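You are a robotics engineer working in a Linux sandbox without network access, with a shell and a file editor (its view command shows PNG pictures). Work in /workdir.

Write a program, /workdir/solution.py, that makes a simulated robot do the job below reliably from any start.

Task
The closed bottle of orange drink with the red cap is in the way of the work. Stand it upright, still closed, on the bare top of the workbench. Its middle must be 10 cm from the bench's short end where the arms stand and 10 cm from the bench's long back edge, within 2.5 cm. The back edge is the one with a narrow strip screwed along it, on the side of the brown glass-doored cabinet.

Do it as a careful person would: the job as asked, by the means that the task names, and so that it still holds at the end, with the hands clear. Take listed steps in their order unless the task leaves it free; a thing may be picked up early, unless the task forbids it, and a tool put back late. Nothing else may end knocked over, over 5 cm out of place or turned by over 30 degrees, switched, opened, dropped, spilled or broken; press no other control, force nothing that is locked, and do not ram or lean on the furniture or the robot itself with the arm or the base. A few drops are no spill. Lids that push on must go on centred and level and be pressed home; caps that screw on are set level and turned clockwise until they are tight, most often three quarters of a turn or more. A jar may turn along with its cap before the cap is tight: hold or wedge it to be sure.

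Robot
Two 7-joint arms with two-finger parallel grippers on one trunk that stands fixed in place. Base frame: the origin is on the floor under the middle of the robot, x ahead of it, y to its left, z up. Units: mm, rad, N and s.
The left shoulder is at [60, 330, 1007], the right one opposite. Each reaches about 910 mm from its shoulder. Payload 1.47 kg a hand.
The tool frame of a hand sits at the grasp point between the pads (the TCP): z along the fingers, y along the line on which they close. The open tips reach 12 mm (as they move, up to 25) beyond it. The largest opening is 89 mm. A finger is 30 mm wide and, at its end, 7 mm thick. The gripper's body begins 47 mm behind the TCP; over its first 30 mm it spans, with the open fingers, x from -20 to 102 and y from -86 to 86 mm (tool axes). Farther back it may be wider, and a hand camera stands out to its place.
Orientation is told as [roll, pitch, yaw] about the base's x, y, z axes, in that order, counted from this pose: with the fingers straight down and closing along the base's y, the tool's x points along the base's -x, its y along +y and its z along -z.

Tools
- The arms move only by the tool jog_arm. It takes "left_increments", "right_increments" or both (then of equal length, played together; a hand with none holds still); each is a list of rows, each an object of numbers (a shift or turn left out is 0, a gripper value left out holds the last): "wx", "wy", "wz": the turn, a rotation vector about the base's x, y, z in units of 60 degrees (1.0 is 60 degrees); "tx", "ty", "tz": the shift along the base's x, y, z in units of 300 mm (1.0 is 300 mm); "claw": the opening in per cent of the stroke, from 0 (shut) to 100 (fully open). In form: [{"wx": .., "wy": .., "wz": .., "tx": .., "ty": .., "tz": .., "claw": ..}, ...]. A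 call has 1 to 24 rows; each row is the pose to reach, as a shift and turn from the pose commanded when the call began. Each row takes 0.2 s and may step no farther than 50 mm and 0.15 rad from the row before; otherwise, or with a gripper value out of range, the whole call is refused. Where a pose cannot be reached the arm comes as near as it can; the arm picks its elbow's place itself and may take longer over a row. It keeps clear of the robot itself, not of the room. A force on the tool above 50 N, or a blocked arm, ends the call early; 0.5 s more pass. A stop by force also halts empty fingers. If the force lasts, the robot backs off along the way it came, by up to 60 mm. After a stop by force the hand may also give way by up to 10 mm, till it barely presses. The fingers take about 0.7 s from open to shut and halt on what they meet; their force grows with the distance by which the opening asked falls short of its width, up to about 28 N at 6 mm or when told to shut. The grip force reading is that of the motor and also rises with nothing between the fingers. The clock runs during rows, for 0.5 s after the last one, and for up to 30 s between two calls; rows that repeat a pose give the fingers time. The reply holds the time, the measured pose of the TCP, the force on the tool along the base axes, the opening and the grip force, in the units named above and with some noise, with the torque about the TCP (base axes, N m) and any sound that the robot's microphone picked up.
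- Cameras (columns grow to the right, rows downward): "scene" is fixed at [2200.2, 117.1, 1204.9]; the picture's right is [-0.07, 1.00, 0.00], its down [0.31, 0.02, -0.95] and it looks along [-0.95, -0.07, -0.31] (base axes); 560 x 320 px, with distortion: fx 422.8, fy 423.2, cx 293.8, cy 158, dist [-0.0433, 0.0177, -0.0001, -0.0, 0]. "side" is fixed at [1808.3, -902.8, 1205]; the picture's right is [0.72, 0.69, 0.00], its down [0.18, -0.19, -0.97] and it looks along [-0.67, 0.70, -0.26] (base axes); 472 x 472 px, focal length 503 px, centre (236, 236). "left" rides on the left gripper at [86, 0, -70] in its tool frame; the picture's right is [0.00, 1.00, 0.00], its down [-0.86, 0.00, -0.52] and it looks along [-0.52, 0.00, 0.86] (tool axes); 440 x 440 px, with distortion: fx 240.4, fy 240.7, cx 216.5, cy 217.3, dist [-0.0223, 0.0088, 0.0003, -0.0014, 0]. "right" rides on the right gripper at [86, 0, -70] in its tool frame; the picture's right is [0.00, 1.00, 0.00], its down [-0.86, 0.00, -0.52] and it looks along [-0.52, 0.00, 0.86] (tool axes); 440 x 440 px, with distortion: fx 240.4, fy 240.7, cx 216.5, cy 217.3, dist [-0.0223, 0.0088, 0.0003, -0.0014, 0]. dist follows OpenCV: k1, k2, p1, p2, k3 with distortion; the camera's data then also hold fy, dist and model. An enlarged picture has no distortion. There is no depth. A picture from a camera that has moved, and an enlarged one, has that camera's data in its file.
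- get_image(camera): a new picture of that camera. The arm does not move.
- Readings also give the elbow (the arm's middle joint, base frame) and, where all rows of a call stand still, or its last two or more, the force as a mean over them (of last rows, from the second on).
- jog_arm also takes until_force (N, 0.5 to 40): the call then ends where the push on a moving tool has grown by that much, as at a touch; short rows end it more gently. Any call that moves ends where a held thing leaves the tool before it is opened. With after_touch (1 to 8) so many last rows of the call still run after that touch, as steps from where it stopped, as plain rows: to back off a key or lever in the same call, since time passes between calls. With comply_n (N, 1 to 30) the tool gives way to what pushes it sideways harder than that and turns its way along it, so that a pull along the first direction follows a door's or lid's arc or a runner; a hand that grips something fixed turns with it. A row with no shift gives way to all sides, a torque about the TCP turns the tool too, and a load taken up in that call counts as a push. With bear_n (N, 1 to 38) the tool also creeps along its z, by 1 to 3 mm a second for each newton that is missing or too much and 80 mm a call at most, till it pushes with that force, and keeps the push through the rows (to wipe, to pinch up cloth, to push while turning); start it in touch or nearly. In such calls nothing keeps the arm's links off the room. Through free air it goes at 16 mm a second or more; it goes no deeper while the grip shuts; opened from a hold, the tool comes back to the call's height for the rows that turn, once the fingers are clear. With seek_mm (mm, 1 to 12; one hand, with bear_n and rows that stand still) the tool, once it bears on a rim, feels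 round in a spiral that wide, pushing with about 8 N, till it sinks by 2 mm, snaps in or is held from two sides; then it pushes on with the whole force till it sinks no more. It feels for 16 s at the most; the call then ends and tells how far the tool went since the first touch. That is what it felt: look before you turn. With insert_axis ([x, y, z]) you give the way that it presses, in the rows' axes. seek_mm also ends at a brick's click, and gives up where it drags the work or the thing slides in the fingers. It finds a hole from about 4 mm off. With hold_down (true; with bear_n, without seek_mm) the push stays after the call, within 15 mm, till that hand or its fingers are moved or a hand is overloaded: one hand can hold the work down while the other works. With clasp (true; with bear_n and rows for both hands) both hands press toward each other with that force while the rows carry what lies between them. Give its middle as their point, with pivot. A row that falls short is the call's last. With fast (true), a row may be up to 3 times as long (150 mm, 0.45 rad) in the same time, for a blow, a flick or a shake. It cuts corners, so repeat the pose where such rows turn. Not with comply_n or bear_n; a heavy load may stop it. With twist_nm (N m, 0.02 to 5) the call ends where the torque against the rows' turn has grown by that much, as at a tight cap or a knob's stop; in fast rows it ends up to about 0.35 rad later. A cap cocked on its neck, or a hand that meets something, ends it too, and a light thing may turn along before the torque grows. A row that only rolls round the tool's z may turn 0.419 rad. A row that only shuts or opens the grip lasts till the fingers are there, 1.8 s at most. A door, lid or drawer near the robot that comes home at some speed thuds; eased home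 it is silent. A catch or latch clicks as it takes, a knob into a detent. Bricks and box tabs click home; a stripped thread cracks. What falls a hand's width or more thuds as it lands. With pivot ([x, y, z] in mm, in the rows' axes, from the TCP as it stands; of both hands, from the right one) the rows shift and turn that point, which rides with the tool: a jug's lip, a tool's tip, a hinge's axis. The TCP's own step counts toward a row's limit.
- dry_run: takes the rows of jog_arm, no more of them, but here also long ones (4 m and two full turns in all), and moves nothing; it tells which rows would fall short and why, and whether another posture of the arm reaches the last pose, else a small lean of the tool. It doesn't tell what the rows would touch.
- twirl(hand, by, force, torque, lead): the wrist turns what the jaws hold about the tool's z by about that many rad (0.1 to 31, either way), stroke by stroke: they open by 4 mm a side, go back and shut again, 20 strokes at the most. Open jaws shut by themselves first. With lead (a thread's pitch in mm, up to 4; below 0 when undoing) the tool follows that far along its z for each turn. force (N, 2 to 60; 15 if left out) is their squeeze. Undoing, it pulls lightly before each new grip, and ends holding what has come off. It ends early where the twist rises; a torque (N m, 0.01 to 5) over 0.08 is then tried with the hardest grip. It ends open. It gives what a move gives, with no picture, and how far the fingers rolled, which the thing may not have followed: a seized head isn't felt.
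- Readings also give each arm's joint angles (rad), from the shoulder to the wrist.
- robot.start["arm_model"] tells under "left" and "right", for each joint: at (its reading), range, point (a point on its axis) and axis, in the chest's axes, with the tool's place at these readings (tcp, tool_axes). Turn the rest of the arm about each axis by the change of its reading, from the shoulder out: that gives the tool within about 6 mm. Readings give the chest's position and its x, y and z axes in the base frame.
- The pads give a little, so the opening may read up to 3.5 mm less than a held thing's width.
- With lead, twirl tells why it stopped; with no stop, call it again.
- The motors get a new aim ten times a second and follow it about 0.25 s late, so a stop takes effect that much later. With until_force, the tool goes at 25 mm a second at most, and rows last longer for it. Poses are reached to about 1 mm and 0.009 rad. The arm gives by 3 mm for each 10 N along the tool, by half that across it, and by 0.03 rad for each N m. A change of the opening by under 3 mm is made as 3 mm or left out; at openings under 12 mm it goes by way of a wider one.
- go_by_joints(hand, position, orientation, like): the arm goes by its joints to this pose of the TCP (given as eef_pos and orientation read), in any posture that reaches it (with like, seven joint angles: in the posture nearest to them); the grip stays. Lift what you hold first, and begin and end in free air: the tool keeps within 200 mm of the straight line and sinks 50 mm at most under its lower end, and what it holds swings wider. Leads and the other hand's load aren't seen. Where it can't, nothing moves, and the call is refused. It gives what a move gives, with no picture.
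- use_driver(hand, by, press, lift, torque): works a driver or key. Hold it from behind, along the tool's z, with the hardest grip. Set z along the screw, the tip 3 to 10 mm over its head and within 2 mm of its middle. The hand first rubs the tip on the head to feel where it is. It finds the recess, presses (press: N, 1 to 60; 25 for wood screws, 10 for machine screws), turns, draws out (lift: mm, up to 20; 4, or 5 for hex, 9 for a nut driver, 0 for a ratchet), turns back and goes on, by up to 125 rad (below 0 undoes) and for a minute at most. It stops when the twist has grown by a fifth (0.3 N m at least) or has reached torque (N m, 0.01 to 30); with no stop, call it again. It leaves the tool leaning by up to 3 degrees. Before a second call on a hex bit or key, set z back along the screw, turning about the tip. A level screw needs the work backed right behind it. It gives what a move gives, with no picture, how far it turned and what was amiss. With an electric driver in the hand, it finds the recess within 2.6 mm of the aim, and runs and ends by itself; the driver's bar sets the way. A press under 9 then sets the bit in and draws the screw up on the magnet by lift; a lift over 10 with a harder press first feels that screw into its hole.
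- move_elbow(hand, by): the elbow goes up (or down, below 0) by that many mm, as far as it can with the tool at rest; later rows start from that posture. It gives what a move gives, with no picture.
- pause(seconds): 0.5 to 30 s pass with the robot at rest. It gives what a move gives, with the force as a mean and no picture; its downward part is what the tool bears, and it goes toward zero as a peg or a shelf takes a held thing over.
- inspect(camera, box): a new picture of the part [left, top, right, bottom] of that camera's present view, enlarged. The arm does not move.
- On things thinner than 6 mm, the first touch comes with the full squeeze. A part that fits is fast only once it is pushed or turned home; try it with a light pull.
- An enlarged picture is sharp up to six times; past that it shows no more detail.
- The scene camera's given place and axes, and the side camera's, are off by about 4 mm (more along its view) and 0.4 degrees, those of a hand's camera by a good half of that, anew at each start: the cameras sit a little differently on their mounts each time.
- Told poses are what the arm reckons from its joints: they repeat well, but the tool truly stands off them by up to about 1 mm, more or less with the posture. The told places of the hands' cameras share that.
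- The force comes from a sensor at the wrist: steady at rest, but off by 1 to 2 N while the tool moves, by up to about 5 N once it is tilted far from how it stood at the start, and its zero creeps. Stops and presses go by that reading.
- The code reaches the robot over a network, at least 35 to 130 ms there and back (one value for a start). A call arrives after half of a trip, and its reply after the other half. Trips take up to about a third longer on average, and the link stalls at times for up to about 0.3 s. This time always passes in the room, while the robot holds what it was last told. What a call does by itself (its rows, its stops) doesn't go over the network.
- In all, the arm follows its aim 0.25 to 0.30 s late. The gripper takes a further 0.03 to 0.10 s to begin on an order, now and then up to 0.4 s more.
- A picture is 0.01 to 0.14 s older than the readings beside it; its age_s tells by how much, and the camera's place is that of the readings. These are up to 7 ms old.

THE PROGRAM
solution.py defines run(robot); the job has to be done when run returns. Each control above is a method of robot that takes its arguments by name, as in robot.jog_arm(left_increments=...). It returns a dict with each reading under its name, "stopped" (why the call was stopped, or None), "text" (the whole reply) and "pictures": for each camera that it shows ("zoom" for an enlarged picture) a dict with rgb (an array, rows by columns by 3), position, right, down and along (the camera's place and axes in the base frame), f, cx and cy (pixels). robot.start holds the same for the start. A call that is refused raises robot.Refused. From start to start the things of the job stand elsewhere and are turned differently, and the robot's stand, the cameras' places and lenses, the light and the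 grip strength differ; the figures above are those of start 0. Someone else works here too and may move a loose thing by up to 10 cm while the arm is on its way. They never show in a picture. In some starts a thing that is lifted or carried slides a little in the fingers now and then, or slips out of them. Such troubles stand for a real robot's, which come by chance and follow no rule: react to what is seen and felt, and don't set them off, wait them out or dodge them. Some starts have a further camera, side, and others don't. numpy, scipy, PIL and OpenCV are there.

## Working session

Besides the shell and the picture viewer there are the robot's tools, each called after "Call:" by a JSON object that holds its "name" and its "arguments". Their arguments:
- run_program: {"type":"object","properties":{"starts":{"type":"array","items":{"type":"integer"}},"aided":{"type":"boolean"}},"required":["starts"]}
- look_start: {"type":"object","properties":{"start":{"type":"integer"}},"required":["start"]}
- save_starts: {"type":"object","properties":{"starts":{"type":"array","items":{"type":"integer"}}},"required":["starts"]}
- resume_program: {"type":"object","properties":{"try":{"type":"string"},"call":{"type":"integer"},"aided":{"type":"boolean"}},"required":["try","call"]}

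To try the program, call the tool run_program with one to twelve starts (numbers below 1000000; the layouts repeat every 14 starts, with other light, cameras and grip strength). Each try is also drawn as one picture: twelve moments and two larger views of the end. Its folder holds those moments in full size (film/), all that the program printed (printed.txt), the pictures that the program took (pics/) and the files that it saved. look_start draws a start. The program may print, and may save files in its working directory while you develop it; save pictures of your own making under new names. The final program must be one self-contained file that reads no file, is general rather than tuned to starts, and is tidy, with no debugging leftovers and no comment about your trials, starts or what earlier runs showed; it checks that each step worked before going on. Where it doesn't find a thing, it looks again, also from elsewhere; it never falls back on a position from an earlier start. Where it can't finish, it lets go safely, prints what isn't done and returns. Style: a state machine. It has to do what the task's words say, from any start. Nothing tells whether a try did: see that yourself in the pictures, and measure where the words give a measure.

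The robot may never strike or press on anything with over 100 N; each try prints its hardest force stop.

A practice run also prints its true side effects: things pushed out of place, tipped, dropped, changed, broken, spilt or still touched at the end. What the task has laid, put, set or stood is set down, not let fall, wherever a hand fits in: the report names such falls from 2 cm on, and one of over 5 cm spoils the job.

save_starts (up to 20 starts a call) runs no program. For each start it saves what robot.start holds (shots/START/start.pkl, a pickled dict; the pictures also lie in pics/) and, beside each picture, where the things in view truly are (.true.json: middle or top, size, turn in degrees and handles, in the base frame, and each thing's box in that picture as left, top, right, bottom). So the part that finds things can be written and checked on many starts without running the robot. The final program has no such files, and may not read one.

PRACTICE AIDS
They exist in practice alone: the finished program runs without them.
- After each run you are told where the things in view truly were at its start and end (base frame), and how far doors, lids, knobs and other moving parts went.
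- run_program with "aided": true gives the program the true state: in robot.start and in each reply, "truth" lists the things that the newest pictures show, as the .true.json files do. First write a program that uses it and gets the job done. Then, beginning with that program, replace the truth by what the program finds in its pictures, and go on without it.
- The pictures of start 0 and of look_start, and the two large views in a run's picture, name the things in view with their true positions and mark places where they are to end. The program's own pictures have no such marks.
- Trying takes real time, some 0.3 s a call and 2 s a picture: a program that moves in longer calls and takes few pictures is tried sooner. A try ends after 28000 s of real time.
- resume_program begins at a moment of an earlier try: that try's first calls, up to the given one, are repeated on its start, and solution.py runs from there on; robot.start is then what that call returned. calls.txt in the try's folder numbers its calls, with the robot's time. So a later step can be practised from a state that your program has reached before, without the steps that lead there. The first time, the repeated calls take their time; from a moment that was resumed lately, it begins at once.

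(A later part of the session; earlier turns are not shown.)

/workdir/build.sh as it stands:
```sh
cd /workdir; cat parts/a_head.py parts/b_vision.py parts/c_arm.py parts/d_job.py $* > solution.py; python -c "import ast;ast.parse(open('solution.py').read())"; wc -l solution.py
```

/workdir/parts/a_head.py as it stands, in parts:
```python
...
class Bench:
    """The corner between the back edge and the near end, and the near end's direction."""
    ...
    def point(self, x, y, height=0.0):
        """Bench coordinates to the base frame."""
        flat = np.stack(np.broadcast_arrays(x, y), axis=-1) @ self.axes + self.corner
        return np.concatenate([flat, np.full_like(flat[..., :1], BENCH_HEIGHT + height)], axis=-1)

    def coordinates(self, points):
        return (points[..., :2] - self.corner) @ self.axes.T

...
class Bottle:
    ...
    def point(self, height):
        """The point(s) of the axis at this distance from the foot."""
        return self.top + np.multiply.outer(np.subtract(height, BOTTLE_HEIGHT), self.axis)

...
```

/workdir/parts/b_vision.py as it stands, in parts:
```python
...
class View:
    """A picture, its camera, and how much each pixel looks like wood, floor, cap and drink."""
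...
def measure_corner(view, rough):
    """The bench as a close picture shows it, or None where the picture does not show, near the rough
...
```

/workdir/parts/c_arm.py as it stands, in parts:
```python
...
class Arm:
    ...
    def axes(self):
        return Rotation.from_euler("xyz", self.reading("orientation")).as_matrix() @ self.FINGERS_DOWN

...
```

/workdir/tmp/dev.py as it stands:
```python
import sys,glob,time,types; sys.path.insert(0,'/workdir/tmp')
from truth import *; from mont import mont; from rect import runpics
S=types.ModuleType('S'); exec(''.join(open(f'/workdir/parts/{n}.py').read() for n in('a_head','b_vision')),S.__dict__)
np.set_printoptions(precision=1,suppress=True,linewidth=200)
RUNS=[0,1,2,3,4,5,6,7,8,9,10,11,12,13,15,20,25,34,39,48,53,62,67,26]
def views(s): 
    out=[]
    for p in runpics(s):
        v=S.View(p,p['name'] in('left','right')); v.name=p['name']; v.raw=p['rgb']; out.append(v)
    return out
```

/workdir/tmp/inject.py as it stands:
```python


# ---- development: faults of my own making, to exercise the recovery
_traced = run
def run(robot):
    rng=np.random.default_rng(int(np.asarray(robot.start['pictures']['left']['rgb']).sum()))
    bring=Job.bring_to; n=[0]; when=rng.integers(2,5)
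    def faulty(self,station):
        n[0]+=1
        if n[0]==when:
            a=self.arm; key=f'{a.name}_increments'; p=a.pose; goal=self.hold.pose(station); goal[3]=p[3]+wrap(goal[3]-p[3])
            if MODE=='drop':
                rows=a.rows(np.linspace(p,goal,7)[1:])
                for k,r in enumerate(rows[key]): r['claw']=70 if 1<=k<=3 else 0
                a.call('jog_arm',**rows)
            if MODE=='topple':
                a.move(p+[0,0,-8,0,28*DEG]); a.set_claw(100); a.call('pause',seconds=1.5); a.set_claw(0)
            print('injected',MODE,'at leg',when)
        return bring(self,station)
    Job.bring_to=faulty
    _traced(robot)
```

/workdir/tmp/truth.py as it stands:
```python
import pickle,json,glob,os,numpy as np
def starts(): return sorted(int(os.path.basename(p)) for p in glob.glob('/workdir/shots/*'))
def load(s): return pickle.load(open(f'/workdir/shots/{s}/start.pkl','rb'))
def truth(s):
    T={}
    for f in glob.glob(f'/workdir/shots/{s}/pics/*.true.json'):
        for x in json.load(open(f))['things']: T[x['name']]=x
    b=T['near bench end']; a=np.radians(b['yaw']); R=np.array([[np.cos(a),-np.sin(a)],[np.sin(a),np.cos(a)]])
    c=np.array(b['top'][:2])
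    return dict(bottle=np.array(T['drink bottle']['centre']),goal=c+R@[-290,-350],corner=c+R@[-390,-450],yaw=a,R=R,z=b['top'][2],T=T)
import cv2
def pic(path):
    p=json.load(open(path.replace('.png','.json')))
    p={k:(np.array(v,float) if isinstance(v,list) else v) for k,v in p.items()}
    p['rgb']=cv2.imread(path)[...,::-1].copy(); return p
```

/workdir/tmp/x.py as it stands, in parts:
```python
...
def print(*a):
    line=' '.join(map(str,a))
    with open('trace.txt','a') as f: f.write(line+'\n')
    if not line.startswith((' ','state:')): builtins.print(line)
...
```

```bash
cd /workdir && sh build.sh && cat runs/022_start0/printed.txt | head -30; cat tmp/fake.py; grep -v "^      seen" runs/022_start4/trace.txt | tail -40 | cut -c1-220
```

```text
968 solution.py
the bottle has slid in the fingers
injected topple at leg 4
trouble: the bottle has left the fingers
trouble: the bottle is not in view
trouble: the bottle is not in view
trouble: the bottle is not in view
trouble: the bottle is not in view
trouble: the bottle is not in view
trouble: the bottle is not in view
trouble: the bottle is not in view
not done: the bottle has not been stood in its place (the bottle is not in view)
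"""Kinematic stand-in for the robot, to check planned ways against the true cabinet offline."""
import sys; sys.path.insert(0,'/workdir/tmp')
from truth import *
from scipy.spatial.transform import Rotation
class Fake:
    class Refused(Exception): pass
    def __init__(s,S,start,bench):
        s.S=S; s.start=dict(start); s.r=dict(start); s.arms={n:S.Arm(s,n) for n in('left','right')}; s.bench=bench; s.log=[]; s.gap=1e9; s.low=1e9
    def setq(s,n,q):
        a=s.arms[n]; _,_,p,R=a.chain(q[None]); s.r[n+'_joint angles']=q; s.r[n+'_eef_pos']=p[0]; s.r[n+'_orientation']=Rotation.from_matrix(R[0]@a.FINGERS_DOWN).as_euler('xyz')
        b=a.balls(q[None])[0]; o=(s.bench.coordinates(b)-(-100,490))*(1,-1); s.gap=min(s.gap,(np.linalg.norm(np.maximum(o,0),axis=-1)-a.RADII).min())
    def go_by_joints(s,hand,position,orientation,like):
        for q in np.linspace(s.r[hand+'_joint angles'],like,15): s.setq(hand,q)
        s.log.append('go'); return dict(s.r)
    def jog_arm(s,**k):
        for n in('left','right'):
            rows=k.get(n+'_increments')
            if not rows: continue
            a=s.arms[n]; a.readings=s.r; p0,R0=a.pose[:3],a.axes; q=a.joints
            for w in rows:
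                R=Rotation.from_rotvec(np.array([w.get(c,0) for c in('wx','wy','wz')])*np.pi/3).as_matrix()@R0; x,y,z=R.T
                pose=np.r_[p0+300*np.array([w.get(c,0) for c in('tx','ty','tz')]),np.arctan2(y[0],-y[1]),np.arctan2(-z[2],x[2])]
                q=a.solve(pose[None],q[None],5)[0][0]; s.setq(n,q)
        s.log.append('jog'); return dict(s.r)
    def get_image(s,camera): return {}
    def dry_run(s,**k): return {'text':'every row is in reach'}
state: find_bottle
      truth [734.0, 74.0, 766.0] tilt 90 ahead 383.9 up -364.3
    123.0 go_by l [ 536.  293. 1060.] [-35.  45.] open 88.8 F [ 0.9 -0.2  1.2] q [ 0.8 -0.6 -0.8  2.5  0.   0.4 -0.6] 
      truth [734.0, 74.0, 766.0] tilt 90 ahead 287.9 up -294.0 lean 25.6 axis at tcp 1556.1 cap [812.0, 118.0, 766.0]
state: plan
    126.2 go_by l [ 350.  330. 1130.] [ 0. 75.] open 88.8 F [0.9 0.2 0.5] q [ 0.3 -0.9 -0.2  2.3 -0.2  1.4  0.2] 
trouble: no arm can take the bottle toward its place
state: recover
    140.7 jog_a r [ 350. -330. 1130.] [ 0. 75.] open 88.8 F [-0.2  0.2 -0.1] q [ 0.7 -0.9 -0.3  2.3 -0.4  1.5  0.4] 
state: find_bottle
      truth [734.0, 74.0, 766.0] tilt 90 ahead 383.9 up -364.3
    142.7 go_by l [ 535.  236. 1159.] [-25.  72.] open 88.8 F [ 0.6 -0.2  0.3] q [ 0.3 -0.2 -0.2  1.8  0.1  1.3 -0.3] 
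    145.1 go_by l [ 713.  128. 1070.] [-49.  65.] open 88.8 F [ 0.4 -0.1  0.6] q [ 0.4  0.5 -0.2  1.3  0.4  1.1 -0.8] 
      truth [734.0, 74.0, 766.0] tilt 90 ahead 54.5 up -304.3 lean 11.5 axis at tcp 660.9 cap [812.0, 118.0, 766.0]
state: plan
    148.7 go_by l [ 533.  234. 1160.] [-25.  72.] open 88.8 F [ 0.6 -0.2  0.4] q [ 0.4 -0.2 -0.2  1.8  0.1  1.3 -0.3] 
    150.3 go_by l [ 350.  330. 1130.] [ 0. 75.] open 88.8 F [0.6 0.3 0.5] q [ 0.3 -0.9 -0.2  2.3 -0.2  1.4  0.2] 
trouble: no arm can take the bottle toward its place
state: recover
    163.7 jog_a r [ 350. -330. 1130.] [ 0. 75.] open 88.8 F [ 0.1  0.1 -0.2] q [ 0.7 -0.9 -0.3  2.3 -0.4  1.5  0.4] 
state: find_bottle
      truth [734.0, 74.0, 766.0] tilt 90 ahead 383.9 up -364.3
    166.8 go_by l [ 533.  294. 1060.] [-35.  45.] open 88.8 F [ 0.9 -0.2  0.7] q [ 0.8 -0.6 -0.8  2.5  0.   0.4 -0.7] 
      truth [734.0, 74.0, 766.0] tilt 90 ahead 291.1 up -294.0 lean 25.4 axis at tcp 1550.3 cap [812.0, 118.0, 766.0]
state: plan
    169.8 go_by l [ 349.  330. 1130.] [-0. 75.] open 88.8 F [ 0.5 -0.4  0. ] q [ 0.3 -0.9 -0.2  2.3 -0.2  1.4  0.2] 
trouble: no arm can take the bottle toward its place
state: recover
    180.6 jog_a r [ 350. -330. 1130.] [ 0. 75.] open 88.8 F [-0.1  0.2  0. ] q [ 0.7 -0.9 -0.3  2.3 -0.4  1.5  0.4] 
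state: find_bottle
      truth [734.0, 74.0, 766.0] tilt 90 ahead 383.9 up -364.3
    182.6 go_by l [ 533.  236. 1160.] [-25.  72.] open 88.8 F [ 0.4 -0.3  0.2] q [ 0.3 -0.2 -0.2  1.8  0.1  1.2 -0.3] 
    184.1 go_by l [ 710.  126. 1071.] [-49.  65.] open 88.8 F [ 0.2 -0.5  0.3] q [ 0.3  0.5 -0.1  1.3  0.4  1.1 -0.8] 
      truth [734.0, 74.0, 766.0] tilt 90 ahead 55.2 up -304.9 lean 11.3 axis at tcp 650.7 cap [812.0, 118.0, 766.0]
state: plan
    187.6 go_by l [ 350.  330. 1130.] [-0. 75.] open 88.8 F [ 0.4 -0.5  0.5] q [-0.  -0.8  0.   2.3  0.   1.4 -0. ] 
trouble: no arm can take the bottle toward its place
state: give_up
    199.8 jog_a r [ 350. -330. 1130.] [ 0. 75.] open 88.8 F [ 0.1  0.  -0.2] q [ 0.7 -0.9 -0.3  2.3 -0.4  1.5  0.4] 
not done: the bottle has not been stood in its place (no arm can take the bottle toward its place)
```

Call:
{"name": "run_program", "arguments": {"starts": [1000,1001,1002,1003,1004,1005,1006,1007,1008,1009,1010,1011]}}

```text
start 1000: the program ran to its end; ended at 61 s after 58 calls; force stops 0; side effects: none; picture: runs/023_start1000/film.png
truly, at the start (base frame, mm): drink bottle middle [696.0, 469.0, 832.0], turned 33.0 degrees; near bench end top [590.0, 700.0, 720.0], turned 0.0 degrees; bottle cap middle [696.0, 469.0, 922.0], turned 33.0 degrees
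truly, at the end (base frame, mm): drink bottle middle [296.0, 350.0, 814.0], turned 41.0 degrees; near bench end top [590.0, 700.0, 720.0], turned 0.0 degrees; bottle cap middle [296.0, 350.0, 904.0], turned 41.0 degrees
state: survey
state: find_corner
state: find_bottle
state: plan
state: approach
state: grasp
state: carry
state: set_down
state: release
state: verify
done: the bottle stands 101 mm from the back edge and 101 mm from the near end

start 1001: the program ran to its end; ended at 64 s after 58 calls; force stops 0; side effects: none; picture: runs/023_start1001/film.png
truly, at the start (base frame, mm): drink bottle middle [753.0, -276.0, 832.0], turned 140.0 degrees; near bench end top [912.0, 78.0, 720.0], turned -45.0 degrees; bottle cap middle [753.0, -276.0, 922.0], turned 140.0 degrees
truly, at the end (base frame, mm): drink bottle middle [460.0, 44.0, 814.0], turned 177.0 degrees; near bench end top [912.0, 78.0, 720.0], turned -45.0 degrees; bottle cap middle [460.0, 44.0, 904.0], turned 177.0 degrees
state: survey
state: find_corner
state: find_bottle
state: plan
state: approach
state: grasp
state: carry
state: set_down
state: release
state: verify
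done: the bottle stands 101 mm from the back edge and 98 mm from the near end

start 1002: the program ran to its end; ended at 68 s after 59 calls; force stops 0; side effects: none; picture: runs/023_start1002/film.png
truly, at the start (base frame, mm): drink bottle middle [676.0, -257.0, 832.0], turned 78.0 degrees; near bench end top [841.0, 78.0, 720.0], turned -45.0 degrees; bottle cap middle [676.0, -257.0, 922.0], turned 78.0 degrees; wooden hand plane middle [752.0, 299.0, 755.0], turned -33.0 degrees
truly, at the end (base frame, mm): drink bottle middle [389.0, 36.0, 814.0], turned 134.0 degrees; near bench end top [841.0, 78.0, 720.0], turned -45.0 degrees; bottle cap middle [389.0, 36.0, 904.0], turned 134.0 degrees
state: survey
state: find_corner
state: find_bottle
state: plan
state: approach
state: grasp
state: carry
state: set_down
state: release
state: verify
done: the bottle stands 98 mm from the back edge and 100 mm from the near end

start 1003: the program ran to its end; ended at 60 s after 56 calls; force stops 0; side effects: none; picture: runs/023_start1003/film.png
truly, at the start (base frame, mm): drink bottle middle [822.0, 70.0, 832.0], turned -93.0 degrees; near bench end top [877.0, 113.0, 720.0], turned -45.0 degrees; bottle cap middle [822.0, 70.0, 922.0], turned -93.0 degrees; wooden hand plane middle [788.0, 334.0, 755.0], turned -33.0 degrees
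truly, at the end (base frame, mm): drink bottle middle [422.0, 71.0, 814.0], turned -78.0 degrees; near bench end top [877.0, 113.0, 720.0], turned -45.0 degrees; bottle cap middle [422.0, 71.0, 904.0], turned -78.0 degrees
state: survey
state: find_corner
state: find_bottle
state: plan
state: approach
state: grasp
state: carry
state: set_down
state: release
state: verify
done: the bottle stands 99 mm from the back edge and 101 mm from the near end

start 1004: the program ran to its end; ended at 63 s after 56 calls; force stops 0; side effects: none; picture: runs/023_start1004/film.png
truly, at the start (base frame, mm): drink bottle middle [803.0, -215.0, 832.0], turned 53.0 degrees; near bench end top [877.0, 113.0, 720.0], turned -45.0 degrees; bottle cap middle [803.0, -215.0, 922.0], turned 53.0 degrees
truly, at the end (base frame, mm): drink bottle middle [424.0, 73.0, 814.0], turned 79.0 degrees; near bench end top [877.0, 113.0, 720.0], turned -45.0 degrees; bottle cap middle [424.0, 73.0, 904.0], turned 79.0 degrees
state: survey
state: find_corner
state: find_bottle
state: plan
state: approach
state: grasp
state: carry
state: set_down
state: release
state: verify
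done: the bottle stands 101 mm from the back edge and 103 mm from the near end

start 1005: the program ran to its end; ended at 67 s after 61 calls; force stops 0; side effects: none; picture: runs/023_start1005/film.png
truly, at the start (base frame, mm): drink bottle middle [699.0, -154.0, 832.0], turned 128.0 degrees; near bench end top [891.0, -28.0, 720.0], turned -135.0 degrees
truly, at the end (base frame, mm): drink bottle middle [851.0, 419.0, 814.0], turned -174.0 degrees; near bench end top [891.0, -28.0, 720.0], turned -135.0 degrees; bottle cap middle [851.0, 419.0, 904.0], turned -174.0 degrees
state: survey
state: find_corner
state: find_bottle
state: plan
state: approach
state: grasp
state: carry
the bottle has slid in the fingers
the bottle has slid in the fingers
state: set_down
state: release
state: verify
done: the bottle stands 98 mm from the back edge and 103 mm from the near end

start 1006: the program ran to its end; ended at 64 s after 55 calls; force stops 0; side effects: none; picture: runs/023_start1006/film.png
truly, at the start (base frame, mm): drink bottle middle [753.0, -90.0, 832.0], turned 22.0 degrees; near bench end top [947.0, 114.0, 720.0], turned -45.0 degrees; bottle cap middle [753.0, -90.0, 922.0], turned 22.0 degrees
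truly, at the end (base frame, mm): drink bottle middle [492.0, 72.0, 814.0], turned 45.0 degrees; near bench end top [947.0, 114.0, 720.0], turned -45.0 degrees; bottle cap middle [492.0, 72.0, 904.0], turned 45.0 degrees
state: survey
state: find_corner
state: find_bottle
state: plan
state: approach
state: grasp
state: carry
state: set_down
state: release
state: verify
done: the bottle stands 101 mm from the back edge and 102 mm from the near end

start 1007: the program ran to its end; ended at 57 s after 53 calls; force stops 0; side effects: none; picture: runs/023_start1007/film.png
truly, at the start (base frame, mm): drink bottle middle [702.0, 48.0, 832.0], turned -141.0 degrees; near bench end top [877.0, 113.0, 720.0], turned -45.0 degrees; bottle cap middle [702.0, 48.0, 922.0], turned -141.0 degrees; wooden hand plane middle [788.0, 334.0, 755.0], turned -33.0 degrees
truly, at the end (base frame, mm): drink bottle middle [422.0, 74.0, 814.0], turned -124.0 degrees; near bench end top [877.0, 113.0, 720.0], turned -45.0 degrees; bottle cap middle [422.0, 74.0, 904.0], turned -124.0 degrees
state: survey
state: find_corner
state: find_bottle
state: plan
state: approach
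state: grasp
state: carry
state: set_down
state: release
state: verify
done: the bottle stands 101 mm from the back edge and 102 mm from the near end

start 1008: the program ran to its end; ended at 70 s after 58 calls; force stops 0; side effects: none; picture: runs/023_start1008/film.png
truly, at the start (base frame, mm): drink bottle middle [875.0, -82.0, 832.0], turned -66.0 degrees; near bench end top [841.0, 78.0, 720.0], turned -45.0 degrees
truly, at the end (base frame, mm): drink bottle middle [399.0, 33.0, 814.0], turned 39.0 degrees; near bench end top [841.0, 78.0, 720.0], turned -45.0 degrees; bottle cap middle [399.0, 33.0, 904.0], turned 39.0 degrees
state: survey
state: find_corner
state: find_bottle
state: plan
state: approach
state: grasp
state: carry
state: set_down
state: release
state: verify
done: the bottle stands 98 mm from the back edge and 99 mm from the near end

start 1009: the program ran to its end; ended at 61 s after 57 calls; force stops 0; side effects: none; picture: runs/023_start1009/film.png
truly, at the start (base frame, mm): drink bottle middle [678.0, -307.0, 832.0], turned 161.0 degrees; near bench end top [877.0, 113.0, 720.0], turned -45.0 degrees; bottle cap middle [678.0, -307.0, 922.0], turned 161.0 degrees
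truly, at the end (base frame, mm): drink bottle middle [426.0, 74.0, 814.0], turned -153.0 degrees; near bench end top [877.0, 113.0, 720.0], turned -45.0 degrees; bottle cap middle [426.0, 74.0, 904.0], turned -153.0 degrees
state: survey
state: find_corner
state: find_bottle
state: plan
state: approach
state: grasp
state: carry
state: set_down
state: release
state: verify
done: the bottle stands 100 mm from the back edge and 101 mm from the near end

start 1010: the program ran to its end; ended at 62 s after 58 calls; force stops 0; side effects: none; picture: runs/023_start1010/film.png
truly, at the start (base frame, mm): drink bottle middle [787.0, -309.0, 832.0], turned 34.0 degrees; near bench end top [841.0, 78.0, 720.0], turned -45.0 degrees; bottle cap middle [787.0, -309.0, 922.0], turned 34.0 degrees
truly, at the end (base frame, mm): drink bottle middle [392.0, 36.0, 814.0], turned 110.0 degrees; near bench end top [841.0, 78.0, 720.0], turned -45.0 degrees; bottle cap middle [392.0, 36.0, 904.0], turned 110.0 degrees
state: survey
state: find_corner
state: find_bottle
state: plan
state: approach
state: grasp
state: carry
state: set_down
state: release
state: verify
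done: the bottle stands 99 mm from the back edge and 100 mm from the near end

start 1011: the program ran to its end; ended at 65 s after 60 calls; force stops 0; side effects: none; picture: runs/023_start1011/film.png
truly, at the start (base frame, mm): drink bottle middle [728.0, -336.0, 832.0], turned 104.0 degrees; near bench end top [841.0, 78.0, 720.0], turned -45.0 degrees; bottle cap middle [728.0, -336.0, 922.0], turned 104.0 degrees
truly, at the end (base frame, mm): drink bottle middle [391.0, 37.0, 814.0], turned -177.0 degrees; near bench end top [841.0, 78.0, 720.0], turned -45.0 degrees; bottle cap middle [391.0, 37.0, 904.0], turned -177.0 degrees
state: survey
state: find_corner
state: find_bottle
state: plan
state: approach
state: grasp
state: carry
state: set_down
state: release
state: verify
done: the bottle stands 99 mm from the back edge and 101 mm from the near end
```

View /workdir/runs/023_start1008/film.png

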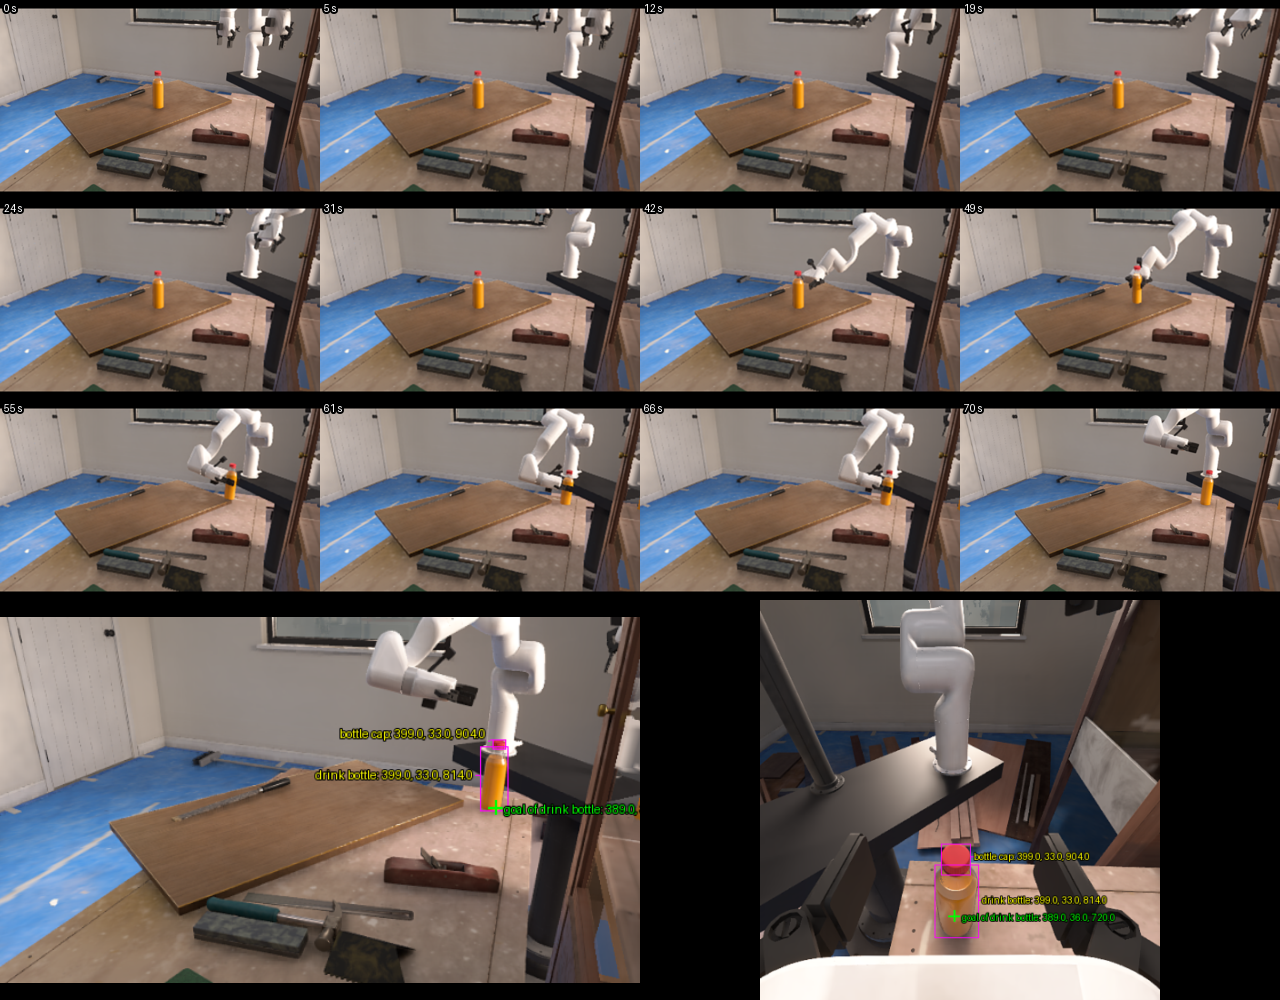

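```bash
cd /workdir && ls runs/023_start1008 runs/023_start1008/pics; cat runs/023_start1008/calls.txt | cut -c1-160 | head -70; cat tmp/truth.py tmp/rec.py
```

```text
runs/023_start1008:
calls.txt
film
film.png
pics
printed.txt
solution.py

runs/023_start1008/pics:
000_left.json
000_left.png
000_right.json
000_right.png
000_scene.json
000_scene.png
000_side.json
000_side.png
007_right.json
007_right.png
009_right.json
009_right.png
015_left.json
015_left.png
018_left.json
018_left.png
022_left.json
022_left.png
024_left.json
024_left.png
032_right.json
032_right.png
034_right.json
034_right.png
036_right.json
036_right.png
038_right.json
038_right.png
041_right.json
041_right.png
043_right.json
043_right.png
045_right.json
045_right.png
048_right.json
048_right.png
050_right.json
050_right.png
052_right.json
052_right.png
055_right.json
055_right.png
057_right.json
057_right.png
064_right.json
064_right.png
068_right.json
068_right.png
1 0.9 s jog_arm
2 3.0 s go_by_joints
3 5.1 s go_by_joints
4 7.2 s go_by_joints
5 7.4 s dry_run
6 7.5 s get_image
7 9.8 s jog_arm
8 9.9 s get_image
9 11.9 s go_by_joints
10 14.0 s go_by_joints
11 16.1 s go_by_joints
12 16.2 s dry_run
13 16.4 s get_image
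14 18.6 s jog_arm
15 18.8 s get_image
16 21.7 s go_by_joints
17 24.3 s go_by_joints
18 24.5 s get_image
19 27.7 s go_by_joints
20 27.8 s get_image
21 30.6 s go_by_joints
22 33.3 s go_by_joints
23 35.1 s go_by_joints
24 37.0 s go_by_joints
25 37.2 s dry_run
26 37.3 s get_image
27 39.5 s jog_arm
28 39.7 s get_image
29 40.7 s jog_arm
30 40.9 s get_image
31 42.0 s jog_arm
32 42.1 s get_image
33 43.4 s jog_arm
34 43.5 s get_image
35 45.3 s jog_arm
36 45.5 s get_image
37 46.7 s jog_arm
38 46.8 s get_image
39 48.9 s jog_arm
40 49.0 s get_image
41 50.9 s jog_arm
42 51.0 s get_image
43 52.9 s jog_arm
44 53.0 s get_image
45 54.9 s jog_arm
46 55.0 s get_image
47 56.7 s jog_arm
48 56.9 s get_image
49 58.0 s pause
50 61.2 s jog_arm
51 62.3 s pause
52 63.4 s jog_arm
53 64.5 s pause
54 64.7 s get_image
55 66.4 s jog_arm
56 68.1 s jog_arm
57 68.3 s get_image
58 70.3 s jog_arm
import pickle,json,glob,os,numpy as np
def starts(): return sorted(int(os.path.basename(p)) for p in glob.glob('/workdir/shots/*'))
def load(s): return pickle.load(open(f'/workdir/shots/{s}/start.pkl','rb'))
def truth(s):
    T={}
    for f in glob.glob(f'/workdir/shots/{s}/pics/*.true.json'):
        for x in json.load(open(f))['things']: T[x['name']]=x
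    b=T['near bench end']; a=np.radians(b['yaw']); R=np.array([[np.cos(a),-np.sin(a)],[np.sin(a),np.cos(a)]])
    c=np.array(b['top'][:2])
    return dict(bottle=np.array(T['drink bottle']['centre']),goal=c+R@[-290,-350],corner=c+R@[-390,-450],yaw=a,R=R,z=b['top'][2],T=T)
import cv2
def pic(path):
    p=json.load(open(path.replace('.png','.json')))
    p={k:(np.array(v,float) if isinstance(v,list) else v) for k,v in p.items()}
    p['rgb']=cv2.imread(path)[...,::-1].copy(); return p
from dev import *
import re
def recorded(run):
    """(view, state, truth centre, cap, opening) for each hand picture of an aided traced run"""
    fs=[f for f in sorted(glob.glob(f'/workdir/runs/{run}/pics/*.png')) if '000_' not in f and f.split('_')[-1][:-4] in('left','right')]
    out=[]; state=None; op=88
    for l in open(f'/workdir/runs/{run}/printed.txt'):
        if l.startswith('state:'): state=l.split()[1]
        m=re.search(r' open ([\d.]+)',l)
        if m: op=float(m[1])
        if l.strip().startswith('truth'):
            v=[np.array(eval(x)) for x in re.findall(r'\[[^\]]*\]',l)]
            out.append((state,v[0] if v else None,v[1] if len(v)>1 else None,op))
    assert len(out)==len(fs),(run,len(out),len(fs))
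    for f,o in zip(fs,out):
        v=S.View(pic(f),True); v.file=f
        yield (v,*o)
```

```bash
cd /workdir && cat tmp/dev.py; cat > tmp/t_c8.py <<'E'
from dev import *
import sys
np.set_printoptions(precision=1,suppress=True,linewidth=200)
G={0:(841,78,-45),2:(841,78,-45),3:(841,78,-45),8:(841,78,-45),1:(877,113,-45),9:(877,113,-45),10:(877,113,-45),13:(877,113,-45),4:(912,149,-45),5:(912,78,-45),7:(912,78,-45),12:(947,114,-45),6:(590,700,0),11:(891,-28,-135)}
for s in range(1000,1012):
    x,y,a=G[s%14]; a=np.radians(a); R=np.array([[np.cos(a),-np.sin(a)],[np.sin(a),np.cos(a)]]); tb=S.Bench(np.array([x,y])+R@[-390,-450],a)
    fs=[f for f in sorted(glob.glob(f'/workdir/runs/023_start{s}/pics/*.png')) if '000_' not in f][4:7]
    for f in fs:
        v=S.View(pic(f),True); b=S.measure_corner(v,tb)
        if b: print(s,f[-13:],'cam',tb.coordinates(v.position),v.position[2].round(),'down',v.axes[2][2].round(2),'goal err',tb.coordinates(b.point(100.,100.))-100,np.degrees(b.yaw-a).round(2))
E
cd tmp && python t_c8.py
```

```text
import sys,glob,time,types; sys.path.insert(0,'/workdir/tmp')
from truth import *; from mont import mont; from rect import runpics
S=types.ModuleType('S'); exec(''.join(open(f'/workdir/parts/{n}.py').read() for n in('a_head','b_vision')),S.__dict__)
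np.set_printoptions(precision=1,suppress=True,linewidth=200)
RUNS=[0,1,2,3,4,5,6,7,8,9,10,11,12,13,15,20,25,34,39,48,53,62,67,26]
def views(s): 
    out=[]
    for p in runpics(s):
        v=S.View(p,p['name'] in('left','right')); v.name=p['name']; v.raw=p['rgb']; out.append(v)
    return out
1000 /021_left.png cam [166.2 172.1] 1120.0 down -0.9 goal err [-4.4  0.4] 0.25
1000 /025_left.png cam [62.4 76.2] 1120.0 down -0.99 goal err [-2.4  0.4] 0.25
1001 /022_left.png cam [67.6 74. ] 1120.0 down -0.99 goal err [-2.5  6.6] -0.25
1001 /025_left.png cam [168.2 174.9] 1120.0 down -0.9 goal err [-2.  6.] 0.0
1002 /021_left.png cam [68.3 75.8] 1120.0 down -0.99 goal err [-1.  3.] 0.0
1002 /024_left.png cam [168.4 175.9] 1120.0 down -0.9 goal err [-2.  2.] 0.0
1003 /021_left.png cam [68.1 66.6] 1120.0 down -0.99 goal err [-1.  6.] 0.0
1003 /024_left.png cam [168.5 167.5] 1121.0 down -0.9 goal err [-1.  6.] 0.0
1004 /020_left.png cam [74.8 74.5] 1120.0 down -0.99 goal err [-1.6  1.6] -0.25
1004 /022_left.png cam [175.5 175.6] 1120.0 down -0.9 goal err [-2.6  1.6] -0.25
1005 /020_left.png cam [173.6  74.4] 1121.0 down -0.99 goal err [0.5 5.6] -0.25
1005 /022_left.png cam [273.7 174.4] 1120.0 down -0.97 goal err [-0.5  5.6] -0.25
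1006 /021_left.png cam [76.5 73. ] 1120.0 down -0.99 goal err [2. 2.] 0.0
1006 /024_left.png cam [176.2 174.1] 1120.0 down -0.9 goal err [1. 1.] 0.0
1007 /023_left.png cam [67.7 66.6] 1120.0 down -0.99 goal err [-3.  1.] 0.0
1007 /025_left.png cam [167.3 167.5] 1121.0 down -0.9 goal err [-3.4  1.4] 0.25
1008 /022_left.png cam [76.5 82.3] 1121.0 down -0.99 goal err [3.5 5.5] 0.25
1008 /024_left.png cam [176.1 181.5] 1120.0 down -0.9 goal err [5.1 4.9] 0.5
1009 /021_left.png cam [75. 73.] 1120.0 down -0.99 goal err [0.5 4.4] 0.25
1009 /024_left.png cam [175.4 174.3] 1120.0 down -0.9 goal err [1. 4.] 0.0
1010 /020_left.png cam [68.2 75.4] 1120.0 down -0.99 goal err [-4.  2.] 0.0
1010 /023_left.png cam [168.6 174.4] 1120.0 down -0.9 goal err [-4.6  2.6] -0.25
1011 /021_left.png cam [68.3 74.7] 1121.0 down -0.99 goal err [-1.4  2.4] 0.25
1011 /023_left.png cam [168.7 175.4] 1120.0 down -0.9 goal err [-1.9  1.9] 0.5
```

```bash
cd /workdir && cp solution.py tmp/good_023.py && mk(){ (cat tmp/trace.py; printf "\nMODE='$1'\n"; cat tmp/inject.py) > tmp/x.py; sh build.sh tmp/x.py; }; mk drop
```

```text
1025 solution.py
```

Call:
{"name": "run_program", "arguments": {"starts": [0,1,2,3,4,5,6,7,9,10,11,12], "aided": true}}

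```text
start 0: the program ran to its end; ended at 104 s after 96 calls; force stops 0; side effects: none; picture: runs/024_start0/film.png
truly, at the start (base frame, mm): drink bottle middle [875.0, -82.0, 832.0], turned -66.0 degrees; near bench end top [841.0, 78.0, 720.0], turned -45.0 degrees
truly, at the end (base frame, mm): drink bottle middle [388.0, 35.0, 814.0], turned 38.0 degrees; near bench end top [841.0, 78.0, 720.0], turned -45.0 degrees; bottle cap middle [388.0, 35.0, 904.0], turned 38.0 degrees
injected drop at leg 4
the bottle has slid in the fingers
the bottle has slid in the fingers
done: the bottle stands 103 mm from the back edge and 101 mm from the near end

start 1: the program ran to its end; ended at 80 s after 83 calls; force stops 0; side effects: none; picture: runs/024_start1/film.png
truly, at the start (base frame, mm): drink bottle middle [678.0, -307.0, 832.0], turned 161.0 degrees; near bench end top [877.0, 113.0, 720.0], turned -45.0 degrees; bottle cap middle [678.0, -307.0, 922.0], turned 161.0 degrees
truly, at the end (base frame, mm): drink bottle middle [425.0, 74.0, 814.0], turned -147.0 degrees; near bench end top [877.0, 113.0, 720.0], turned -45.0 degrees; bottle cap middle [425.0, 74.0, 904.0], turned -147.0 degrees
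injected drop at leg 2
trouble: the bottle has left the fingers
the bottle has slid in the fingers
done: the bottle stands 101 mm from the back edge and 101 mm from the near end

start 2: the program ran to its end; ended at 96 s after 90 calls; force stops 0; side effects: none; picture: runs/024_start2/film.png
truly, at the start (base frame, mm): drink bottle middle [787.0, -309.0, 832.0], turned 34.0 degrees; near bench end top [841.0, 78.0, 720.0], turned -45.0 degrees; bottle cap middle [787.0, -309.0, 922.0], turned 34.0 degrees
truly, at the end (base frame, mm): drink bottle middle [392.0, 42.0, 814.0], turned 123.0 degrees; near bench end top [841.0, 78.0, 720.0], turned -45.0 degrees; bottle cap middle [392.0, 42.0, 904.0], turned 123.0 degrees
injected drop at leg 2
the bottle has slid in the fingers
the bottle has slid in the fingers
the hold has become poor: the bottle is set down here
the bottle has slid in the fingers
done: the bottle stands 100 mm from the back edge and 99 mm from the near end

start 3: the program ran to its end; ended at 98 s after 99 calls; force stops 0; side effects: none; picture: runs/024_start3/film.png
truly, at the start (base frame, mm): drink bottle middle [728.0, -336.0, 832.0], turned 104.0 degrees; near bench end top [841.0, 78.0, 720.0], turned -45.0 degrees; bottle cap middle [728.0, -336.0, 922.0], turned 104.0 degrees; wooden hand plane middle [752.0, 299.0, 755.0], turned -33.0 degrees
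truly, at the end (base frame, mm): drink bottle middle [391.0, 41.0, 814.0], turned 169.0 degrees; near bench end top [841.0, 78.0, 720.0], turned -45.0 degrees; bottle cap middle [391.0, 41.0, 904.0], turned 169.0 degrees
the bottle has slid in the fingers
injected drop at leg 2
the bottle has slid in the fingers
the bottle has slid in the fingers
the bottle has slid in the fingers
the hold has become poor: the bottle is set down here
the bottle has slid in the fingers
the bottle has slid in the fingers
done: the bottle stands 101 mm from the back edge and 96 mm from the near end

start 4: the program ran to its end; ended at 88 s after 90 calls; force stops 0; side effects: none; picture: runs/024_start4/film.png
truly, at the start (base frame, mm): drink bottle middle [742.0, 11.0, 832.0], turned -46.0 degrees; near bench end top [912.0, 148.0, 720.0], turned -45.0 degrees; bottle cap middle [742.0, 11.0, 922.0], turned -46.0 degrees
truly, at the end (base frame, mm): drink bottle middle [460.0, 109.0, 814.0], turned -32.0 degrees; near bench end top [912.0, 148.0, 720.0], turned -45.0 degrees; bottle cap middle [460.0, 109.0, 904.0], turned -32.0 degrees
injected drop at leg 3
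the bottle has slid in the fingers
the bottle has slid in the fingers
done: the bottle stands 99 mm from the back edge and 101 mm from the near end

start 5: the program ran to its end; ended at 114 s after 114 calls; force stops 0; side effects: none; picture: runs/024_start5/film.png
truly, at the start (base frame, mm): drink bottle middle [690.0, -234.0, 832.0], turned -124.0 degrees; near bench end top [912.0, 78.0, 720.0], turned -45.0 degrees; bottle cap middle [690.0, -234.0, 922.0], turned -124.0 degrees
truly, at the end (base frame, mm): drink bottle middle [461.0, 37.0, 814.0], turned -137.0 degrees; near bench end top [912.0, 78.0, 720.0], turned -45.0 degrees; bottle cap middle [461.0, 37.0, 904.0], turned -137.0 degrees
injected drop at leg 3
trouble: the bottle is not in view
done: the bottle stands 100 mm from the back edge and 101 mm from the near end

start 6: the program ran to its end; ended at 85 s after 88 calls; force stops 0; side effects: none; picture: runs/024_start6/film.png
truly, at the start (base frame, mm): drink bottle middle [696.0, 469.0, 832.0], turned 33.0 degrees; near bench end top [590.0, 700.0, 720.0], turned 0.0 degrees; bottle cap middle [696.0, 469.0, 922.0], turned 33.0 degrees; wooden hand plane middle [371.0, 793.0, 755.0], turned 12.0 degrees
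truly, at the end (base frame, mm): drink bottle middle [298.0, 349.0, 814.0], turned 23.0 degrees; near bench end top [590.0, 700.0, 720.0], turned 0.0 degrees; bottle cap middle [298.0, 349.0, 904.0], turned 23.0 degrees
injected drop at leg 4
the bottle has slid in the fingers
the bottle has slid in the fingers
the hold has become poor: the bottle is set down here
done: the bottle stands 103 mm from the back edge and 101 mm from the near end

start 7: the program ran to its end; ended at 85 s after 81 calls; force stops 0; side effects: none; picture: runs/024_start7/film.png
truly, at the start (base frame, mm): drink bottle middle [753.0, -276.0, 832.0], turned 140.0 degrees; near bench end top [912.0, 78.0, 720.0], turned -45.0 degrees; bottle cap middle [753.0, -276.0, 922.0], turned 140.0 degrees
truly, at the end (base frame, mm): drink bottle middle [457.0, 40.0, 814.0], turned 157.0 degrees; near bench end top [912.0, 78.0, 720.0], turned -45.0 degrees; bottle cap middle [457.0, 40.0, 904.0], turned 157.0 degrees
injected drop at leg 3
trouble: the bottle has left the fingers
done: the bottle stands 101 mm from the back edge and 103 mm from the near end

start 9: the program ran to its end; ended at 95 s after 96 calls; force stops 0; side effects: none; picture: runs/024_start9/film.png
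truly, at the start (base frame, mm): drink bottle middle [822.0, 70.0, 832.0], turned -93.0 degrees; near bench end top [877.0, 113.0, 720.0], turned -45.0 degrees; wooden hand plane middle [788.0, 334.0, 755.0], turned -33.0 degrees; bottle cap middle [822.0, 70.0, 922.0], turned -93.0 degrees
truly, at the end (base frame, mm): drink bottle middle [422.0, 73.0, 814.0], turned -95.0 degrees; near bench end top [877.0, 113.0, 720.0], turned -45.0 degrees; bottle cap middle [422.0, 73.0, 904.0], turned -95.0 degrees
injected drop at leg 3
the bottle has slid in the fingers
the bottle has slid in the fingers
the bottle has slid in the fingers
the bottle has slid in the fingers
done: the bottle stands 101 mm from the back edge and 101 mm from the near end

start 10: the program ran to its end; ended at 111 s after 113 calls; force stops 0; side effects: none; picture: runs/024_start10/film.png
truly, at the start (base frame, mm): drink bottle middle [803.0, -215.0, 832.0], turned 53.0 degrees; near bench end top [877.0, 113.0, 720.0], turned -45.0 degrees; bottle cap middle [803.0, -215.0, 922.0], turned 53.0 degrees
truly, at the end (base frame, mm): drink bottle middle [425.0, 72.0, 814.0], turned 99.0 degrees; near bench end top [877.0, 113.0, 720.0], turned -45.0 degrees; bottle cap middle [425.0, 72.0, 905.0], turned 99.0 degrees
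injected drop at leg 4
trouble: the bottle is not in view
done: the bottle stands 97 mm from the back edge and 98 mm from the near end

start 11: the program ran to its end; ended at 97 s after 94 calls; force stops 0; side effects: none; picture: runs/024_start11/film.png
truly, at the start (base frame, mm): drink bottle middle [699.0, -154.0, 832.0], turned 128.0 degrees; near bench end top [891.0, -28.0, 720.0], turned -135.0 degrees
truly, at the end (base frame, mm): drink bottle middle [851.0, 423.0, 814.0], turned 161.0 degrees; near bench end top [891.0, -28.0, 720.0], turned -135.0 degrees; bottle cap middle [851.0, 423.0, 904.0], turned 161.0 degrees
injected drop at leg 4
the bottle has slid in the fingers
the bottle has slid in the fingers
the hold has become poor: the bottle is set down here
the bottle is not where it was
done: the bottle stands 97 mm from the back edge and 100 mm from the near end

start 12: the program ran to its end; ended at 218 s after 223 calls; force stops 0; side effects: drink tipped; drink was dropped, not set down; picture: runs/024_start12/film.png
truly, at the start (base frame, mm): drink bottle middle [753.0, -90.0, 832.0], turned 22.0 degrees; near bench end top [947.0, 114.0, 720.0], turned -45.0 degrees; bottle cap middle [753.0, -90.0, 922.0], turned 22.0 degrees
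truly, at the end (base frame, mm): drink bottle middle [546.0, 321.0, 28.0], turned -2.0 degrees; near bench end top [947.0, 114.0, 720.0], turned -45.0 degrees; wooden hand plane middle [858.0, 334.0, 755.0], turned -33.0 degrees
injected drop at leg 4
the bottle has slid in the fingers
trouble: the bottle is not in view
trouble: the bottle was not found
trouble: no arm can take the bottle toward its place
trouble: no arm can take the bottle toward its place
trouble: the bottle was not found
trouble: the bottle was not found
trouble: no arm can take the bottle toward its place
trouble: no arm can take the bottle toward its place
not done: the bottle has not been stood in its place (no arm can take the bottle toward its place)
```

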